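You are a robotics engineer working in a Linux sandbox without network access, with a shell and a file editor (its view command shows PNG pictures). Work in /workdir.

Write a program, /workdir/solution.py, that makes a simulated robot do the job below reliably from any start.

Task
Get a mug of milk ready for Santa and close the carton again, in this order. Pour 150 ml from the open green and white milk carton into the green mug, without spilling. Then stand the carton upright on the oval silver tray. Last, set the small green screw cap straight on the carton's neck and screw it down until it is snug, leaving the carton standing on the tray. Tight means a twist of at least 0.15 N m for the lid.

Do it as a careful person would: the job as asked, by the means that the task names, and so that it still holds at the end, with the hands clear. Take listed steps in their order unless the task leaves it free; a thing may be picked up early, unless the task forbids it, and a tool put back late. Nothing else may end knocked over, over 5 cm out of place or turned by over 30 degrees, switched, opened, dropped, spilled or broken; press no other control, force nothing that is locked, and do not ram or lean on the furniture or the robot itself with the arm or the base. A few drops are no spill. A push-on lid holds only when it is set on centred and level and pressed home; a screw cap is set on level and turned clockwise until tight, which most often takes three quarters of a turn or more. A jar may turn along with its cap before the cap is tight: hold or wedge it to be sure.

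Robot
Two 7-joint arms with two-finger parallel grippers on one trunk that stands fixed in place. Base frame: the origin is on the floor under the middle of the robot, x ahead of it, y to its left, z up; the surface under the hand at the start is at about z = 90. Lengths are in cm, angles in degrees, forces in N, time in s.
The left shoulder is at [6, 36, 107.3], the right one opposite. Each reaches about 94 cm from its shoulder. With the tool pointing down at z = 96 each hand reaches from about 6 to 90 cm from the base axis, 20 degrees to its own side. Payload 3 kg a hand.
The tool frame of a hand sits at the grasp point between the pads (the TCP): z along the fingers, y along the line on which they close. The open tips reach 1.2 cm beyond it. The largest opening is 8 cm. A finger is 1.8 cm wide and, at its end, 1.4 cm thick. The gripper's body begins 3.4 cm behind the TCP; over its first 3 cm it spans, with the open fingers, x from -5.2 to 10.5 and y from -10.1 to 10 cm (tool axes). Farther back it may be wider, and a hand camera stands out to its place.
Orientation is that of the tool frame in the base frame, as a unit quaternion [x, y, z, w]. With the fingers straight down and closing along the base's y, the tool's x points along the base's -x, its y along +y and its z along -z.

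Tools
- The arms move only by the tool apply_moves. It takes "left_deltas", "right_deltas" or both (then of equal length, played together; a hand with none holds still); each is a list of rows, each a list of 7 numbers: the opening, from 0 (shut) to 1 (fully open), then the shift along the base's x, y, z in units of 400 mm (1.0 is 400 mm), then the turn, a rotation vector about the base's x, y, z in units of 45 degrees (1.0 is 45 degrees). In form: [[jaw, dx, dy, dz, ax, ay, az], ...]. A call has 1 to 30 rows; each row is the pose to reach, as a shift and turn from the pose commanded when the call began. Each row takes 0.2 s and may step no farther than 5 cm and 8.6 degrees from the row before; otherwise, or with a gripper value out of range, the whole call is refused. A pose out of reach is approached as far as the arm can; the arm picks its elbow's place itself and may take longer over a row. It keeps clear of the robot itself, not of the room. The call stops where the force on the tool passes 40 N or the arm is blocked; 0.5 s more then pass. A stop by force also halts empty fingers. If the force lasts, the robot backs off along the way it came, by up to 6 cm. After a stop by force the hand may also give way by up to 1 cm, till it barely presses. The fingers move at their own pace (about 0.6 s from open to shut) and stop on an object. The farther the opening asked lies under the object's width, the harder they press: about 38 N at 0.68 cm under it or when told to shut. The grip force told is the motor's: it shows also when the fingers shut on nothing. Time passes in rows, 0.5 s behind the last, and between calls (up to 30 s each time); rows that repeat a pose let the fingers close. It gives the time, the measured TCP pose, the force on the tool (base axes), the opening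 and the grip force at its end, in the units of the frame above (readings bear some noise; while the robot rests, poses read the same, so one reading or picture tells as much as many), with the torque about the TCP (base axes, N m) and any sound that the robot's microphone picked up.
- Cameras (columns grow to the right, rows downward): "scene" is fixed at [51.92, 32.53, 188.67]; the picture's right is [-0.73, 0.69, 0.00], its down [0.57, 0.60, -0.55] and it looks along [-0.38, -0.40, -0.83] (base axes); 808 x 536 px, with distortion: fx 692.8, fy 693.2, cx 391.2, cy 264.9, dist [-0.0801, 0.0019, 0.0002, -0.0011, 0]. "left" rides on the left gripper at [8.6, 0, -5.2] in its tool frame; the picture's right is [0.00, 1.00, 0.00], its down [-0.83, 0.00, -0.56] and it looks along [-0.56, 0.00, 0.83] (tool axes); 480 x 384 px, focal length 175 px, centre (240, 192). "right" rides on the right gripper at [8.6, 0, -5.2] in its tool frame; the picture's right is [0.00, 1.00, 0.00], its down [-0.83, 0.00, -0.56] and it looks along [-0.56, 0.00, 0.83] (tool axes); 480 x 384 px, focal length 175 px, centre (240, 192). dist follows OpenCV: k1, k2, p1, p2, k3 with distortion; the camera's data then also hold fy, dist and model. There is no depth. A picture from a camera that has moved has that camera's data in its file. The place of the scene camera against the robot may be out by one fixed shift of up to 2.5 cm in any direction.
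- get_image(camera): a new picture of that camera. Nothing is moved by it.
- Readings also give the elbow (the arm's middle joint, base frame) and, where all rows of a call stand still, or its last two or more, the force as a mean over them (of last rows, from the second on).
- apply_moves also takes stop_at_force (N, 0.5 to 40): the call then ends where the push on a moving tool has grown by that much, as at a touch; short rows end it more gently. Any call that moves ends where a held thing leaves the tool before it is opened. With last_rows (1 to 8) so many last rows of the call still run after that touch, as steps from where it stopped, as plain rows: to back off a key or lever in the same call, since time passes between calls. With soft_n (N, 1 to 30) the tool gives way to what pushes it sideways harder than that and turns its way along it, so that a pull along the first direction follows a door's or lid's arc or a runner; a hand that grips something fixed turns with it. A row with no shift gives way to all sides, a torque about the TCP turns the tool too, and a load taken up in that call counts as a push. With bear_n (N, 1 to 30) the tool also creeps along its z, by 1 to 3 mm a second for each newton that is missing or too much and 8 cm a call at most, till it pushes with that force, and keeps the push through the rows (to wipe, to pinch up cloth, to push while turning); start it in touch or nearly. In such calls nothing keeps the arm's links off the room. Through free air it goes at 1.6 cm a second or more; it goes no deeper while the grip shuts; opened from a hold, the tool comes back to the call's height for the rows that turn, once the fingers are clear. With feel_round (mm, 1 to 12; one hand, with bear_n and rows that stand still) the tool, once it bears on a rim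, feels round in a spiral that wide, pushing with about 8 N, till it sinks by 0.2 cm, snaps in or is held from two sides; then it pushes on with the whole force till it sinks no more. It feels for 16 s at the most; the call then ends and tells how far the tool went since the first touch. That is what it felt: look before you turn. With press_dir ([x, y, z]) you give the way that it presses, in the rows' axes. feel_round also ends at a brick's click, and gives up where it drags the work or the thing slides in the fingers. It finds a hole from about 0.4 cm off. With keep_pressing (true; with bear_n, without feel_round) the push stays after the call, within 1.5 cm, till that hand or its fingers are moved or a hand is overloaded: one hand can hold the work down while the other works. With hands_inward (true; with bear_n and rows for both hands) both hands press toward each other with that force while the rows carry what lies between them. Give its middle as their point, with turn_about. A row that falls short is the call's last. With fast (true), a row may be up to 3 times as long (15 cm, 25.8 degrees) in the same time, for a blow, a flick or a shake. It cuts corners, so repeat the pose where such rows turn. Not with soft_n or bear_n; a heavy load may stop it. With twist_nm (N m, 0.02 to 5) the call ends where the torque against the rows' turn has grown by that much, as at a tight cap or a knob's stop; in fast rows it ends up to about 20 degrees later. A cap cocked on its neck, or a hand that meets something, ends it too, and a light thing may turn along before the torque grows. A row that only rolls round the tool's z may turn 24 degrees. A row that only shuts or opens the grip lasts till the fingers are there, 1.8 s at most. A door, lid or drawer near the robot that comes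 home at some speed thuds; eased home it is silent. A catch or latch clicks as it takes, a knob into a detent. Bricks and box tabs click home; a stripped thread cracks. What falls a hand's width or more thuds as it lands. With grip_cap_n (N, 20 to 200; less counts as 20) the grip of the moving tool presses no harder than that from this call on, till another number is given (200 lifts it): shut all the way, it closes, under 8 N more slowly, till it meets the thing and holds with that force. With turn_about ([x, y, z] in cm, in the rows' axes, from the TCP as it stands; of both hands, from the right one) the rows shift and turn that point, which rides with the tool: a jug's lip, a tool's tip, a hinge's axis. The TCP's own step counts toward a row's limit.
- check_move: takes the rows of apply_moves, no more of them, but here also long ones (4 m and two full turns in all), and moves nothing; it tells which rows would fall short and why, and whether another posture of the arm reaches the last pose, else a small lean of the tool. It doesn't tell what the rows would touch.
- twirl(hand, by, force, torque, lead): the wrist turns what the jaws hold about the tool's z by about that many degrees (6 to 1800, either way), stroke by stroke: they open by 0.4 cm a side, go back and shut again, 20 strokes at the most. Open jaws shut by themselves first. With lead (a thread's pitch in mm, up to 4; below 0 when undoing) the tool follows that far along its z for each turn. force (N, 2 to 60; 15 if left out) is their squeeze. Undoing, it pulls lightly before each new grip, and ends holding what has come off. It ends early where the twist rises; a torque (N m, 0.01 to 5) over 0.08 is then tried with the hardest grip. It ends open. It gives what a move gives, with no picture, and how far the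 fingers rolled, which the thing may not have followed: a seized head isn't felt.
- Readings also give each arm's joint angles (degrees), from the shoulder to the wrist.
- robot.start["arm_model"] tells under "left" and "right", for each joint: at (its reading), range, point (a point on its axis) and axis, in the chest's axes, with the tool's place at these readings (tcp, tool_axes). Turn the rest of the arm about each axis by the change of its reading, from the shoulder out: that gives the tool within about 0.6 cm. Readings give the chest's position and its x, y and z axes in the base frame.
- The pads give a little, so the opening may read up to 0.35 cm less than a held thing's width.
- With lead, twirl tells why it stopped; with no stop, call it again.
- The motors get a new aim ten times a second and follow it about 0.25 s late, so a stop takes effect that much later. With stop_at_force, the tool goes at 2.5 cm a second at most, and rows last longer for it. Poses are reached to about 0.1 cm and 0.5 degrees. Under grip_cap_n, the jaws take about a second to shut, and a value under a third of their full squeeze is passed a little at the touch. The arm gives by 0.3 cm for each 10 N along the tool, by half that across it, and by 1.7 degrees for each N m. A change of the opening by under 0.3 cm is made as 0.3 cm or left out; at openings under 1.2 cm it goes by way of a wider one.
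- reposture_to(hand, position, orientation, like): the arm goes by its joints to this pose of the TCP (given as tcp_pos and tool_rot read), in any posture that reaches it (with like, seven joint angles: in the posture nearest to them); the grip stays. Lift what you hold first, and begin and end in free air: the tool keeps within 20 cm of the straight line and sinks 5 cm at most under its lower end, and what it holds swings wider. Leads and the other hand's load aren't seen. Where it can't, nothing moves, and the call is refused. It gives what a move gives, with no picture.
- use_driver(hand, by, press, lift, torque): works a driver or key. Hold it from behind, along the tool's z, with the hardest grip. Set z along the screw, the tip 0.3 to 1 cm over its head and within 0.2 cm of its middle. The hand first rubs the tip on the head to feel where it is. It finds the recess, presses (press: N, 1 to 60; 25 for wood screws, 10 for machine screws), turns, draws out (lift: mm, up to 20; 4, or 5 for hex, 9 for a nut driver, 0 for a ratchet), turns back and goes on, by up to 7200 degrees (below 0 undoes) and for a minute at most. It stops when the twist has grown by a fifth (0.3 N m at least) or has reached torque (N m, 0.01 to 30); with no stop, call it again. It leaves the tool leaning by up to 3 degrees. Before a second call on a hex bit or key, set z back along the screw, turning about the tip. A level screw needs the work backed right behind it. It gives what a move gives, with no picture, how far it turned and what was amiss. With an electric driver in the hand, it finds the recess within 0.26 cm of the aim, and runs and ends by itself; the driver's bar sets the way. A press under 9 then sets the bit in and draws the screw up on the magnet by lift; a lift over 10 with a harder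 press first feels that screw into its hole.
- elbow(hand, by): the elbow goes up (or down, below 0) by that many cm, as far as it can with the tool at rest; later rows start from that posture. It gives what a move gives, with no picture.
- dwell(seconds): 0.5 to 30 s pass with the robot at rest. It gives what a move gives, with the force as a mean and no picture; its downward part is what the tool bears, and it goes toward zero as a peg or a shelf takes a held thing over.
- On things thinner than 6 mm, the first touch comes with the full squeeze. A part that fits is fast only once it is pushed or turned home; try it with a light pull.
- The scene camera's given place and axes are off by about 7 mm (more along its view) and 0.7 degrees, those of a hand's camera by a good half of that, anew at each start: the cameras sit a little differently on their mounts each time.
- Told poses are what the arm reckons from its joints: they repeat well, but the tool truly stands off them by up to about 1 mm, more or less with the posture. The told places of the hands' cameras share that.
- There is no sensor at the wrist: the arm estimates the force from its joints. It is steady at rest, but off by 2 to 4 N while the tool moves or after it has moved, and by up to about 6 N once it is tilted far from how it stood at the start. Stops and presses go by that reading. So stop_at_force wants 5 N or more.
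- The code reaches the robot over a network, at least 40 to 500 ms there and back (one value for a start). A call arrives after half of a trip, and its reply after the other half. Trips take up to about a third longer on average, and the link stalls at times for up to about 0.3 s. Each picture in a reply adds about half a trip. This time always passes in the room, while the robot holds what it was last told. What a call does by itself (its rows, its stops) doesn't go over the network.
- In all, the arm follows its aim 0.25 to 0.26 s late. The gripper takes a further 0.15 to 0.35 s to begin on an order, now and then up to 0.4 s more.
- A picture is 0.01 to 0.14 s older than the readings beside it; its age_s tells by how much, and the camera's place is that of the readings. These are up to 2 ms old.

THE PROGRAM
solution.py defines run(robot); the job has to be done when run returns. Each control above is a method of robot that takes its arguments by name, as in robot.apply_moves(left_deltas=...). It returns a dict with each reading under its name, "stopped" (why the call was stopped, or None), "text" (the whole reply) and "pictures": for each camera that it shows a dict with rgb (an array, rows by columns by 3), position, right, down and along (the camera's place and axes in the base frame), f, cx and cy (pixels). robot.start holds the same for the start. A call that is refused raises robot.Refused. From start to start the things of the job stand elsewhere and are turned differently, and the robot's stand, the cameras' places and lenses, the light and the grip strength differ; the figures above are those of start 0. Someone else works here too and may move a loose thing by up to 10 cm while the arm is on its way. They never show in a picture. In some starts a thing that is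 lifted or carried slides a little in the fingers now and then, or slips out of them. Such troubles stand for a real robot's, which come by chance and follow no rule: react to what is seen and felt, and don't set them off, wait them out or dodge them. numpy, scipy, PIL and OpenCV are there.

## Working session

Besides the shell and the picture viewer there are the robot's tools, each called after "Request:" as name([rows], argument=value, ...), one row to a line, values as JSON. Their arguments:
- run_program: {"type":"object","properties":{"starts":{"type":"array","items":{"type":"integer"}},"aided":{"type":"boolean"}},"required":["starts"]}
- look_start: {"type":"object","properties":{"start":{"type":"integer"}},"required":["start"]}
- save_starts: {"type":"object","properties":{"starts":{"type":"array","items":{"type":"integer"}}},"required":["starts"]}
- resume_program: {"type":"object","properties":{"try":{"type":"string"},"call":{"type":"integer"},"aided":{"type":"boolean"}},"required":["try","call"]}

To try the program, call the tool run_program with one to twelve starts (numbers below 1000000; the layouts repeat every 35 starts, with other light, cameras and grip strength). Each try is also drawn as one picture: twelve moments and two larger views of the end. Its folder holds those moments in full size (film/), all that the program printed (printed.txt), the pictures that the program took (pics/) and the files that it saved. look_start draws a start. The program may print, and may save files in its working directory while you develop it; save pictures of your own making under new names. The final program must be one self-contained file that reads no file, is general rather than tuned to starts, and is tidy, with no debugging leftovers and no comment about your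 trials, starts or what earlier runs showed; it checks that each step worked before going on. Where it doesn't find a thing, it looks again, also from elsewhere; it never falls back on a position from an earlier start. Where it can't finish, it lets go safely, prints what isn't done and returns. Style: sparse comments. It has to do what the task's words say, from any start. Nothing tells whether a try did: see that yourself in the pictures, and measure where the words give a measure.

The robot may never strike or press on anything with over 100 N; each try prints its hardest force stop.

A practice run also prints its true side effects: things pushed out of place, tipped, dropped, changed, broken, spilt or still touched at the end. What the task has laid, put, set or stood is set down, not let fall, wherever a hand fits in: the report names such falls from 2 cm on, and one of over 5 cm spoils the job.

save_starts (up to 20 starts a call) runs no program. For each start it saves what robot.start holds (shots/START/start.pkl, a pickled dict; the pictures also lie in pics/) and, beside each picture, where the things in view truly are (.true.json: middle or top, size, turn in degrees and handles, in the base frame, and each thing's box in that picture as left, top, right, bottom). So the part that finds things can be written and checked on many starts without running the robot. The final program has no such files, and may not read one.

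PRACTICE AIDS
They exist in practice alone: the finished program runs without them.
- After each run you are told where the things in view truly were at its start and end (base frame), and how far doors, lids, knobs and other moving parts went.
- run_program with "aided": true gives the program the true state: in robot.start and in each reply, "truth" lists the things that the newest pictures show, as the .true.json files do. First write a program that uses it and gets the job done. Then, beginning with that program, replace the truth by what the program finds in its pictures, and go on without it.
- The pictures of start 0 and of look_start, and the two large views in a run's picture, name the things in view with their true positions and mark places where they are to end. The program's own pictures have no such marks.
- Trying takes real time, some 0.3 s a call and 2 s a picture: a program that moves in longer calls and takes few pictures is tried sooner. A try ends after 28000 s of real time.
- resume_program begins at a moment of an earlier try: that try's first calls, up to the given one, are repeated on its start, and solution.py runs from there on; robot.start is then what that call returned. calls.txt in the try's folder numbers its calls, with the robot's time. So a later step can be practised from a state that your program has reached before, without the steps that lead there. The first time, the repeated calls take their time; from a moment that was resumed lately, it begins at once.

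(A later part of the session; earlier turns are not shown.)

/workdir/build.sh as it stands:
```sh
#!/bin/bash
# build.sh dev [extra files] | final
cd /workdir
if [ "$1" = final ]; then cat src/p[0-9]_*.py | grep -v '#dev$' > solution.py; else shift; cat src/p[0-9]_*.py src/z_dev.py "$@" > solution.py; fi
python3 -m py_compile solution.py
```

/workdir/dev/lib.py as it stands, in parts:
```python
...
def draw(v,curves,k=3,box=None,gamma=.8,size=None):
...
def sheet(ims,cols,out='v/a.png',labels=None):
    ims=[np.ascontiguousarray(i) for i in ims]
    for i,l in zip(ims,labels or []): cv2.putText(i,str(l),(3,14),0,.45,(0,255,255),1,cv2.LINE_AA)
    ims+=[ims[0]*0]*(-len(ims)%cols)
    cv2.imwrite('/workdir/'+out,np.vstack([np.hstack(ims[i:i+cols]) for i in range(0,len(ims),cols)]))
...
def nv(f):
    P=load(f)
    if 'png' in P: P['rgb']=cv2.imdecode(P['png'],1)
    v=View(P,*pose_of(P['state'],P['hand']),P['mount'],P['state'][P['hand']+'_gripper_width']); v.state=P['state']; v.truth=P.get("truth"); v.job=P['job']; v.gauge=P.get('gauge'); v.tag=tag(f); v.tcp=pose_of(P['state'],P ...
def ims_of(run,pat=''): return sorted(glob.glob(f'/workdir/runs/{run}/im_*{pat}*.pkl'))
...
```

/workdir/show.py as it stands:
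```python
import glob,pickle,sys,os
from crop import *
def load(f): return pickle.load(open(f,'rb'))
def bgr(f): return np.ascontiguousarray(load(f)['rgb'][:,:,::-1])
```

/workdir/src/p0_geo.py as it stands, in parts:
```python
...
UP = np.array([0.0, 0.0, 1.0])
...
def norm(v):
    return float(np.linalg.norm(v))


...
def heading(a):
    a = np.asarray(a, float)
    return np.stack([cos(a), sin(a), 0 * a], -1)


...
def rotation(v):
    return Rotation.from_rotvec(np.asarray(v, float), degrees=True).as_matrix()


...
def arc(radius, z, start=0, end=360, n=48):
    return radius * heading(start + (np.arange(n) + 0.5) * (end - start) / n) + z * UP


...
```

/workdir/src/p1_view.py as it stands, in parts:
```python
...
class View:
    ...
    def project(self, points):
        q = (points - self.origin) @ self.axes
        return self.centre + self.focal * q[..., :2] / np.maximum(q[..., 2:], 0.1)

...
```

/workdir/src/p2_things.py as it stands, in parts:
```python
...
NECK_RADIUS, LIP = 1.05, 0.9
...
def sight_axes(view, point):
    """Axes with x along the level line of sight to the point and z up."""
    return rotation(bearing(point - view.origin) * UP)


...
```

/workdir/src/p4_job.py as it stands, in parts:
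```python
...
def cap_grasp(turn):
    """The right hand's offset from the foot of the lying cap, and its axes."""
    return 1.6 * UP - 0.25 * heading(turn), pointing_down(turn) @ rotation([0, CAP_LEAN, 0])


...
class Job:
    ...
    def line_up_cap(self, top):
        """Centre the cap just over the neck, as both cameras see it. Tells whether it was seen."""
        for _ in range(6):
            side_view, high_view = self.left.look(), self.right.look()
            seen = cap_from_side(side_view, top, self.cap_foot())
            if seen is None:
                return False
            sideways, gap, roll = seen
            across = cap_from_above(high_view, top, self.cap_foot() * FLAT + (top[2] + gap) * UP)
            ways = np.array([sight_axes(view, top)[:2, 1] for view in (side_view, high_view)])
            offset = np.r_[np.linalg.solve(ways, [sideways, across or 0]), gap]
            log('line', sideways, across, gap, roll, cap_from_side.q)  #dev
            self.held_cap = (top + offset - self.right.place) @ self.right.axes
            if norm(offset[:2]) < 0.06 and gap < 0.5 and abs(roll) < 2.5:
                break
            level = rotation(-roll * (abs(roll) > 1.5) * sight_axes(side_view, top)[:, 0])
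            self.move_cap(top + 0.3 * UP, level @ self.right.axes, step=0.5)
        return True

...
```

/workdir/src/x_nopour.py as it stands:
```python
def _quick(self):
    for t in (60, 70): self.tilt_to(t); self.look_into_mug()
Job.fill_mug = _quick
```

Request:
resume_program(try="031_start155", call=62)

```text
start 155: the program crashed; ended at 142 s after 21 calls; force stops 0; side effects: none; picture: runs/032_start155/film.png
truly, at the start (base frame, cm): milk carton middle [28.2, -8.2, 101.6], turned -121.0 degrees; mug middle [33.0, 5.0, 94.7], turned -135.0 degrees; silver tray middle [27.4, -38.8, 91.7], turned -80.0 degrees; berry sprig middle [40.9, -13.5, 92.7], turned -80.0 degrees; table lamp middle [29.9, -59.8, 107.5], turned -90.0 degrees; fir garland middle [58.2, -45.2, 103.3], turned -90.0 degrees
truly, at the end (base frame, cm): milk carton middle [26.7, -36.5, 103.6], turned -100.0 degrees; mug middle [33.0, 5.0, 94.7], turned -135.0 degrees; silver tray middle [27.4, -38.8, 91.7], turned -80.0 degrees; lid middle [26.0, -18.0, 90.5], turned -90.0 degrees; berry sprig middle [40.9, -13.5, 92.7], turned -80.0 degrees; left sideboard drawer middle [42.2, 1.4, 76.1], slid to 0.0 (shut 0.0, open 34.0)
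truly, parts that move: left sideboard drawer slides from 0 (shut) to 340 (open) mm: 0 at the start, 0 to 0 on the way, 0 at the end; wide sideboard drawer slides from 0 (shut) to 340 (open) mm: 0 at the start, 0 to 0 on the way, 0 at the end
5 91.6 [ 25.81 -12.73  91.58] [-0.2  1.   0.4]
5 91.5 [ 25.99 -12.69  91.48] [-0.1  0.4 -0.2]
5 91.4 [ 25.9  -12.61  91.4 ] [1.1 0.5 1.4]
5 91.3 [ 25.92 -12.63  91.4 ] [1.3 2.6 2.4]
5 91.2 [ 25.92 -12.64  91.4 ] [1.  0.9 8.5]
5 91.1 [ 25.92 -12.64  91.4 ] [-0.7 -2.5 18. ]
5 91.0 [ 25.92 -12.64  91.39] [-2.6 -7.  30.7]
2.7 91.6 [ 25.89 -12.67  91.63] [0.9 0.4 0.4]
2.7 91.5 [ 25.9  -12.67  91.53] [0.3 0.6 0.2]
2.7 91.4 [ 25.97 -12.7   91.4 ] [-1.2  0.7  2.6]
2.7 91.3 [ 25.95 -12.69  91.4 ] [ 1.7 -3.4  6.7]
2.7 91.2 [ 25.95 -12.69  91.4 ] [ 1.6 -5.9 13.1]
2.7 91.1 [ 25.95 -12.7   91.4 ] [-0.1 -9.2 22.4]
2.7 91.0 [ 25.95 -12.7   91.39] [  1.8 -15.7  35.1]
Traceback (most recent call last):
  File "solution.py", line 1417, in run
    R.move(p)
    ~~~~~~^^^
  File "solution.py", line 681, in move
    self.follow(self.line_to(place, axes, step, swing, True))
    ~~~~~~~~~~~^^^^^^^^^^^^^^^^^^^^^^^^^^^^^^^^^^^^^^^^^^^^^^
  File "solution.py", line 687, in follow
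    raise Trouble(f"the {self.name} hand did not get where it should: {stopped or 'out of reach'}")
<run_path>.Trouble: the right hand did not get where it should: out of reach
```

```bash
cd /workdir; python3 - <<'E'
p='src/p4_job.py'; s=open(p).read()
s=s.replace("return 1.6 * UP - 0.25 * heading(turn),","return 1.48 * UP + 0.1 * heading(turn),")
s=s.replace('''            if norm(offset[:2]) < 0.06 and gap < 0.5 and abs(roll) < 2.5:
                break
            level = rotation(-roll * (abs(roll) > 1.5) * sight_axes(side_view, top)[:, 0])
''','''            roll *= gap > 0.25 and abs(roll) > 2
            if norm(offset[:2]) < 0.06 and gap < 0.5 and not roll:
                break
            level = rotation(-roll * sight_axes(side_view, top)[:, 0])
''')
open(p,'w').write(s)
E
./build.sh dev src/x_nopour.py
```

```text
(no output)
```

Request:
run_program(starts=[183,121,2,159,171,163,167,175,176,179,180,181], aided=true)

```text
start 183: the program ran to its end; ended at 216 s after 122 calls; force stops 0; side effects: none; picture: runs/033_start183/film.png
truly, at the start (base frame, cm): milk carton middle [30.0, -3.0, 101.6], turned -90.0 degrees; mug middle [30.0, 11.8, 94.7], turned 55.0 degrees; silver tray middle [27.4, -33.8, 91.7], turned -80.0 degrees; fir garland middle [58.2, -40.2, 103.3], turned -90.0 degrees; table lamp middle [29.9, -54.8, 107.5], turned -90.0 degrees
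truly, at the end (base frame, cm): milk carton middle [26.8, -31.7, 103.6], turned -100.0 degrees; mug middle [30.0, 11.8, 94.7], turned 55.0 degrees; silver tray middle [27.4, -33.8, 91.7], turned -80.0 degrees; lid middle [26.8, -31.7, 115.0], turned -106.0 degrees; berry sprig middle [40.9, -8.5, 92.7], turned -80.0 degrees; table lamp middle [29.9, -54.8, 107.5], turned -90.0 degrees; left sideboard drawer middle [42.2, 6.4, 76.1], slid to 0.0 (shut 0.0, open 34.0)
truly, parts that move: left sideboard drawer slides from 0 (shut) to 340 (open) mm: 0 at the start, 0 to 0 on the way, 0 at the end; wide sideboard drawer slides from 0 (shut) to 340 (open) mm: 0 at the start, 0 to 0 on the way, 0 at the end
The mug holds about 0 ml.
Done.

start 121: the program ran to its end; ended at 271 s after 128 calls; force stops 0; side effects: none; picture: runs/033_start121/film.png
truly, at the start (base frame, cm): milk carton middle [26.6, -1.0, 101.6], turned 101.0 degrees; mug middle [32.9, 12.5, 94.7], turned 160.0 degrees; silver tray middle [27.4, -38.8, 91.7], turned -80.0 degrees; table lamp middle [29.9, -59.8, 107.5], turned -90.0 degrees; fir garland middle [58.2, -45.2, 103.3], turned -90.0 degrees
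truly, at the end (base frame, cm): milk carton middle [26.8, -36.1, 103.6], turned 80.0 degrees; mug middle [32.9, 12.5, 94.7], turned 160.0 degrees; silver tray middle [27.4, -38.8, 91.7], turned -80.0 degrees; lid middle [26.8, -36.1, 115.0], turned 106.0 degrees; berry sprig middle [40.9, -13.5, 92.7], turned -80.0 degrees; table lamp middle [29.9, -59.8, 107.5], turned -90.0 degrees; left sideboard drawer middle [42.2, 1.4, 76.1], slid to 0.0 (shut 0.0, open 34.0)
truly, parts that move: left sideboard drawer slides from 0 (shut) to 340 (open) mm: 0 at the start, 0 to 0 on the way, 0 at the end; wide sideboard drawer slides from 0 (shut) to 340 (open) mm: 0 at the start, 0 to 0 on the way, 0 at the end
The mug holds about 0 ml.
Done.

start 2: the program ran to its end; ended at 251 s after 132 calls; force stops 0; side effects: none; picture: runs/033_start2/film.png
truly, at the start (base frame, cm): milk carton middle [29.0, -1.3, 101.6], turned -6.0 degrees; mug middle [29.0, 16.4, 94.7], turned 119.0 degrees; silver tray middle [27.4, -38.8, 91.7], turned -80.0 degrees; fir garland middle [58.2, -45.2, 103.3], turned -90.0 degrees; table lamp middle [29.9, -59.8, 107.5], turned -90.0 degrees
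truly, at the end (base frame, cm): milk carton middle [26.8, -36.3, 103.6], turned -10.0 degrees; silver tray middle [27.4, -38.8, 91.7], turned -80.0 degrees; lid middle [26.8, -36.3, 115.0], turned -106.0 degrees; berry sprig middle [40.9, -13.5, 92.7], turned -80.0 degrees; table lamp middle [29.9, -59.8, 107.5], turned -90.0 degrees
truly, parts that move: left sideboard drawer slides from 0 (shut) to 340 (open) mm: 0 at the start, 0 to 0 on the way, 0 at the end
The mug holds about 0 ml.
Done.

start 159: the program ran to its end; ended at 199 s after 98 calls; force stops 0; side effects: none; picture: runs/033_start159/film.png
truly, at the start (base frame, cm): milk carton middle [29.7, -13.1, 101.6], turned -120.0 degrees; mug middle [37.4, 7.2, 94.7], turned -54.0 degrees; silver tray middle [32.4, -43.8, 91.7], turned -80.0 degrees; table lamp middle [34.9, -64.8, 107.5], turned -90.0 degrees
truly, at the end (base frame, cm): milk carton middle [31.7, -41.3, 103.6], turned -100.0 degrees; mug middle [37.4, 7.2, 94.7], turned -54.0 degrees; silver tray middle [32.4, -43.8, 91.7], turned -80.0 degrees; lid middle [31.7, -41.3, 115.0], turned -99.0 degrees; berry sprig middle [45.9, -18.5, 92.7], turned -80.0 degrees; table lamp middle [34.9, -64.8, 107.5], turned -90.0 degrees; left sideboard drawer middle [47.2, -3.6, 76.1], slid to 0.0 (shut 0.0, open 34.0)
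truly, parts that move: left sideboard drawer slides from 0 (shut) to 340 (open) mm: 0 at the start, 0 to 0 on the way, 0 at the end; wide sideboard drawer slides from 0 (shut) to 340 (open) mm: 0 at the start, 0 to 0 on the way, 0 at the end
The mug holds about 0 ml.
Done.

start 171: the program ran to its end; ended at 223 s after 169 calls; force stops 0; side effects: none; picture: runs/033_start171/film.png
truly, at the start (base frame, cm): milk carton middle [30.2, -6.4, 101.6], turned 0.0 degrees; mug middle [33.7, 8.7, 94.7], turned -74.0 degrees; silver tray middle [27.4, -38.8, 91.7], turned -80.0 degrees; fir garland middle [58.2, -45.2, 103.3], turned -90.0 degrees; table lamp middle [29.9, -59.8, 107.5], turned -90.0 degrees; berry sprig middle [40.9, -13.5, 92.7], turned -80.0 degrees
truly, at the end (base frame, cm): milk carton middle [27.0, -36.2, 103.6], turned -10.0 degrees; mug middle [33.7, 8.7, 94.7], turned -74.0 degrees; silver tray middle [27.4, -38.8, 91.7], turned -80.0 degrees; berry sprig middle [40.9, -13.5, 92.7], turned -80.0 degrees; lid middle [25.8, -17.9, 90.5], turned -90.0 degrees; left sideboard drawer middle [42.2, 1.4, 76.1], slid to 0.0 (shut 0.0, open 34.0)
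truly, parts that move: left sideboard drawer slides from 0 (shut) to 340 (open) mm: 0 at the start, 0 to 0 on the way, 0 at the end; wide sideboard drawer slides from 0 (shut) to 340 (open) mm: 0 at the start, 0 to 0 on the way, 0 at the end
The mug holds about 0 ml.
Stopped: the cap would not go onto the neck. Not done: screw the cap on.

start 163: the program ran to its end; ended at 209 s after 105 calls; force stops 0; side effects: none; picture: runs/033_start163/film.png
truly, at the start (base frame, cm): milk carton middle [25.9, -9.6, 101.6], turned 136.0 degrees; mug middle [33.4, 18.4, 94.7], turned -173.0 degrees; silver tray middle [27.4, -38.8, 91.7], turned -80.0 degrees; table lamp middle [29.9, -59.8, 107.5], turned -90.0 degrees; berry sprig middle [40.9, -13.5, 92.7], turned -80.0 degrees; fir garland middle [58.2, -45.2, 103.3], turned -90.0 degrees
truly, at the end (base frame, cm): milk carton middle [26.9, -36.2, 103.6], turned 170.0 degrees; mug middle [33.4, 18.4, 94.7], turned -173.0 degrees; silver tray middle [27.4, -38.8, 91.7], turned -80.0 degrees; lid middle [26.9, -36.2, 115.1], turned -99.0 degrees; berry sprig middle [40.9, -13.5, 92.7], turned -80.0 degrees; table lamp middle [29.9, -59.8, 107.5], turned -90.0 degrees; left sideboard drawer middle [42.2, 1.4, 76.1], slid to 0.0 (shut 0.0, open 34.0)
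truly, parts that move: left sideboard drawer slides from 0 (shut) to 340 (open) mm: 0 at the start, 0 to 0 on the way, 0 at the end; wide sideboard drawer slides from 0 (shut) to 340 (open) mm: 0 at the start, 0 to 0 on the way, 0 at the end
The mug holds about 0 ml.
Done.

start 167: the program ran to its end; ended at 206 s after 98 calls; force stops 0; side effects: none; picture: runs/033_start167/film.png
truly, at the start (base frame, cm): milk carton middle [32.2, -3.8, 101.6], turned -169.0 degrees; mug middle [26.3, 17.2, 94.7], turned 84.0 degrees; silver tray middle [27.4, -43.8, 91.7], turned -80.0 degrees; berry sprig middle [40.9, -18.5, 92.7], turned -80.0 degrees; fir garland middle [58.2, -50.2, 103.3], turned -90.0 degrees; lid middle [26.0, -23.0, 90.5], turned -90.0 degrees; table lamp middle [29.9, -64.8, 107.5], turned -90.0 degrees
truly, at the end (base frame, cm): milk carton middle [27.1, -41.0, 103.6], turned 170.0 degrees; mug middle [26.3, 17.2, 94.7], turned 84.0 degrees; silver tray middle [27.4, -43.8, 91.7], turned -80.0 degrees; lid middle [27.1, -41.0, 115.0], turned -100.0 degrees; berry sprig middle [40.9, -18.5, 92.7], turned -80.0 degrees; table lamp middle [29.9, -64.8, 107.5], turned -90.0 degrees; left sideboard drawer middle [42.2, -3.6, 76.1], slid to 0.0 (shut 0.0, open 34.0)
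truly, parts that move: left sideboard drawer slides from 0 (shut) to 340 (open) mm: 0 at the start, 0 to 0 on the way, 0 at the end; wide sideboard drawer slides from 0 (shut) to 340 (open) mm: 0 at the start, 0 to 0 on the way, 0 at the end
The mug holds about 0 ml.
Done.

start 175: the program ran to its end; ended at 231 s after 150 calls; force stops 0; side effects: none; picture: runs/033_start175/film.png
truly, at the start (base frame, cm): milk carton middle [29.7, -10.9, 101.6], turned 177.0 degrees; mug middle [25.9, 17.8, 94.7], turned 55.0 degrees; silver tray middle [27.4, -38.8, 91.7], turned -80.0 degrees; table lamp middle [29.9, -59.8, 107.5], turned -90.0 degrees; berry sprig middle [40.9, -13.5, 92.7], turned -80.0 degrees; fir garland middle [58.2, -45.2, 103.3], turned -90.0 degrees
truly, at the end (base frame, cm): milk carton middle [26.7, -36.4, 103.6], turned 169.0 degrees; mug middle [25.9, 17.8, 94.7], turned 55.0 degrees; silver tray middle [27.4, -38.8, 91.7], turned -80.0 degrees; berry sprig middle [40.9, -13.5, 92.7], turned -80.0 degrees; lid middle [25.8, -18.0, 90.5], turned -90.0 degrees
truly, parts that move: left sideboard drawer slides from 0 (shut) to 340 (open) mm: 0 at the start, 0 to 0 on the way, 0 at the end
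The mug holds about 0 ml.
Stopped: the cap would not go onto the neck. Not done: screw the cap on.

start 176: the program ran to its end; ended at 188 s after 111 calls; force stops 0; side effects: none; picture: runs/033_start176/film.png
truly, at the start (base frame, cm): milk carton middle [34.2, -10.2, 101.6], turned -178.0 degrees; mug middle [32.9, 6.2, 94.7], turned -98.0 degrees; silver tray middle [32.4, -43.8, 91.7], turned -80.0 degrees; table lamp middle [34.9, -64.8, 107.5], turned -90.0 degrees; berry sprig middle [45.9, -18.5, 92.7], turned -80.0 degrees; fir garland middle [63.2, -50.2, 103.3], turned -90.0 degrees
truly, at the end (base frame, cm): milk carton middle [31.7, -40.9, 103.6], turned 169.0 degrees; mug middle [32.9, 6.2, 94.7], turned -98.0 degrees; silver tray middle [32.4, -43.8, 91.7], turned -80.0 degrees; lid middle [31.7, -40.9, 115.0], turned -101.0 degrees; berry sprig middle [45.9, -18.5, 92.7], turned -80.0 degrees; table lamp middle [34.9, -64.8, 107.5], turned -90.0 degrees; left sideboard drawer middle [47.2, -3.6, 76.1], slid to 0.0 (shut 0.0, open 34.0)
truly, parts that move: left sideboard drawer slides from 0 (shut) to 340 (open) mm: 0 at the start, 0 to 0 on the way, 0 at the end; wide sideboard drawer slides from 0 (shut) to 340 (open) mm: 0 at the start, 0 to 0 on the way, 0 at the end
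The mug holds about 0 ml.
Done.

start 179: the program ran to its end; ended at 215 s after 102 calls; force stops 0; side effects: none; picture: runs/033_start179/film.png
truly, at the start (base frame, cm): milk carton middle [27.9, -7.6, 101.6], turned -14.0 degrees; mug middle [24.9, 11.6, 94.7], turned 84.0 degrees; silver tray middle [27.4, -38.8, 91.7], turned -80.0 degrees; table lamp middle [29.9, -59.8, 107.5], turned -90.0 degrees; fir garland middle [58.2, -45.2, 103.3], turned -90.0 degrees; berry sprig middle [40.9, -13.5, 92.7], turned -80.0 degrees
truly, at the end (base frame, cm): milk carton middle [27.0, -35.9, 103.6], turned -10.0 degrees; mug middle [24.9, 11.6, 94.7], turned 84.0 degrees; silver tray middle [27.4, -38.8, 91.7], turned -80.0 degrees; lid middle [27.0, -35.9, 115.0], turned -100.0 degrees; berry sprig middle [40.9, -13.5, 92.7], turned -80.0 degrees; table lamp middle [29.9, -59.8, 107.5], turned -90.0 degrees; left sideboard drawer middle [42.2, 1.4, 76.1], slid to 0.0 (shut 0.0, open 34.0)
truly, parts that move: left sideboard drawer slides from 0 (shut) to 340 (open) mm: 0 at the start, 0 to 0 on the way, 0 at the end; wide sideboard drawer slides from 0 (shut) to 340 (open) mm: 0 at the start, 0 to 0 on the way, 0 at the end
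The mug holds about 0 ml.
Done.

start 180: the program ran to its end; ended at 193 s after 99 calls; force stops 0; side effects: none; picture: runs/033_start180/film.png
truly, at the start (base frame, cm): milk carton middle [28.8, -7.2, 101.6], turned 51.0 degrees; mug middle [31.7, 12.7, 94.7], turned -103.0 degrees; silver tray middle [27.4, -38.8, 91.7], turned -80.0 degrees; berry sprig middle [40.9, -13.5, 92.7], turned -80.0 degrees; fir garland middle [58.2, -45.2, 103.3], turned -90.0 degrees; table lamp middle [29.9, -59.8, 107.5], turned -90.0 degrees
truly, at the end (base frame, cm): milk carton middle [27.0, -36.7, 103.6], turned 81.0 degrees; mug middle [31.7, 12.7, 94.7], turned -103.0 degrees; silver tray middle [27.4, -38.8, 91.7], turned -80.0 degrees; lid middle [27.0, -36.7, 115.1], turned -99.0 degrees; berry sprig middle [40.9, -13.5, 92.7], turned -80.0 degrees; table lamp middle [29.9, -59.8, 107.5], turned -90.0 degrees; left sideboard drawer middle [42.2, 1.4, 76.1], slid to 0.0 (shut 0.0, open 34.0)
truly, parts that move: left sideboard drawer slides from 0 (shut) to 340 (open) mm: 0 at the start, 0 to 0 on the way, 0 at the end
The mug holds about 0 ml.
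Done.

start 181: the program ran to its end; ended at 211 s after 111 calls; force stops 0; side effects: none; picture: runs/033_start181/film.png
truly, at the start (base frame, cm): milk carton middle [35.6, 10.3, 101.6], turned 108.0 degrees; mug middle [34.1, 23.7, 94.7], turned 108.0 degrees; silver tray middle [27.4, -33.8, 91.7], turned -80.0 degrees; fir garland middle [58.2, -40.2, 103.3], turned -90.0 degrees
truly, at the end (base frame, cm): milk carton middle [26.8, -31.4, 103.6], turned 81.0 degrees; mug middle [34.1, 23.7, 94.7], turned 108.0 degrees; silver tray middle [27.4, -33.8, 91.7], turned -80.0 degrees; lid middle [26.8, -31.4, 115.0], turned -100.0 degrees; berry sprig middle [40.9, -8.5, 92.7], turned -80.0 degrees; table lamp middle [29.9, -54.8, 107.5], turned -90.0 degrees; left sideboard drawer middle [42.2, 6.4, 76.1], slid to 0.0 (shut 0.0, open 34.0)
truly, parts that move: left sideboard drawer slides from 0 (shut) to 340 (open) mm: 0 at the start, 0 to 0 on the way, 0 at the end
The mug holds about 0 ml.
Done.
```

```bash
cd /workdir; python3 dev/res.py 033 | sed 's/side[^ ]* //; s/tray[^ ]* //g; s/gap[^ ]* //'; grep -h -A1 'left the tool' runs/033*/log.txt | cut -c1-230;  grep -A22 'done steady' runs/033_start171/log.txt | cut -c1-80; cat > dev/t.py <<'E'
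exec(open('/workdir/dev/lib.py').read())
ims=[];L=[]
for s in (171,175):
  a=ims_of(f'033_start{s}','cap_is_under')
  l=[f for f in ims_of(f'033_start{s}','line_up') if nv(f).hand=='left']
  for f in sorted([l[0],l[1],l[2],l[-1]]+a[:1]):
    v=nv(f); top=v.job['carton'][0]
    uv=v.project(top)
    ims.append(draw(v,[top+arc(NECK_RADIUS,0,n=12)],box=(*uv,58),size=330)); L.append(f'{v.tag}')
sheet(ims,5,labels=L)
E
python3 dev/t.py
```

```text
2 !take_up_watch Lost('the mug ..') side-96/0 slid[,6.87,-0.02,0.66] STOP stopped in row 6 (right hand): the held thing left the tool; the  !move_cap Dropped('what the right hand held slipped out') L L h-0.48/0 twOK242 h-0.80/0
121 slid[7.27,0.01,0.73] slid[7.18,0.01,1.04] STOP stopped in row 18 (right hand): the held thing left the tool; the !move_cap Dropped('what the right hand held slipped out') L L h-0.44/0 twOK232 h-0.76/1
159 slid[7.67,0.05,1.08] L L h-0.60/0 twOK253 h-0.70/0
163 slid[6.1,0.,0.69] slid[7.75,0.01,0.75] L L h-0.46/0 twOK252 h-0.76/0
167 slid[7.59,0.02,1.22] L L h-0.64/0 twOK254 h-0.72/0
171 slid[,5.03,-0.,0.7,] slid[7.71,0.02,0.54] L L L hNone/0.03 L L hNone/0.04 L L L hNone/0.04 L L L L L L hNone/0.06 L L L L L hNone/0.05 !seat_cap Trouble('the cap would not go onto the neck')
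175 L L hNone/0.03 L L L L hNone/0.05 L L hNone/0.05 L L hNone/0.05 L L L L L hNone/0.06 !seat_cap Trouble('the cap would not go onto the neck')
176 L L L L L L h-0.44/0 twOK254 h-0.74/0
179 L L L h-0.48/0 twOK242 h-0.76/1
180 L L h-0.46/0 twOK252 h-0.76/0
181 L L h-0.54/0 twOK257 h-0.88/0
183 slid[5.52,0.02,0.57] STOP stopped in row 8 (right hand): the held thing left the tool; the  !move_cap Dropped('what the right hand held slipped out') L L h-0.40/0 twOK257 h-0.74/1
154.4 STOP stopped in row 18 (right hand): the held thing left the tool; the commanded pose is now the measured one
158.8 TROUBLE move_cap Dropped('what the right hand held slipped out') (1185 681 684 667) [ 41.98   3.07 119.92] [ 25.88 -17.92 127.65] 7.96 2.09
--
117.1 STOP stopped in row 8 (right hand): the held thing left the tool; the commanded pose is now the measured one
119.0 TROUBLE move_cap Dropped('what the right hand held slipped out') (1185 681 684 667) [ 42.05   2.98 119.97] [ 26.07 -13.06 127.65] 8.00 1.65
--
142.9 STOP stopped in row 6 (right hand): the held thing left the tool; the commanded pose is now the measured one
144.7 TROUBLE move_cap Dropped('what the right hand held slipped out') (1185 681 684 667) [ 41.98   3.02 120.  ] [ 25.94 -18.07  95.45] 8.00 2.07
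142.6 done steady_carton 25 0
144.6 neck (0.77 0.04 0.01 0.04)
146.4 line -0.06 -0.07 0.71 0.34 (0.84 0.86)
147.7 line -0.06 -0.07 0.32 0.03 (0.63 0.81)
149.0 line 0.02 0.04 0.33 0.06 (0.63 0.78)
149.0 STOP stopped in row 12 (right hand): the force on the tool changed by as m
152.5 height None 0.03
154.1 line -0.01 0.06 0.85 0.22 (0.84 0.89)
156.0 line 0.02 0.00 0.30 -0.03 (0.54 0.78)
156.0 STOP stopped in row 9 (right hand): the force on the tool changed by as mu
158.9 height None 0.04
160.6 neck (0.79 -0.00 -0.00 0.00)
162.4 line -0.00 0.02 0.89 0.06 (0.83 0.92)
164.4 line 0.08 -0.03 0.05 0.60 (0.41 0.53)
165.8 line -0.01 -0.04 0.49 0.06 (0.83 0.92)
165.8 STOP stopped in row 13 (right hand): the force on the tool changed by as m
169.6 height None 0.04
171.2 line -0.07 0.03 0.86 0.19 (0.85 0.89)
173.1 line 0.04 -0.05 0.32 0.01 (0.64 0.78)
174.4 line -0.04 0.05 0.31 0.02 (0.58 0.78)
175.7 line 0.12 0.02 0.04 1.81 (0.47 0.56)
177.0 line -0.10 -0.01 0.54 0.16 (0.74 0.83)
178.3 line 0.08 0.02 0.06 1.19 (0.43 0.58)
```

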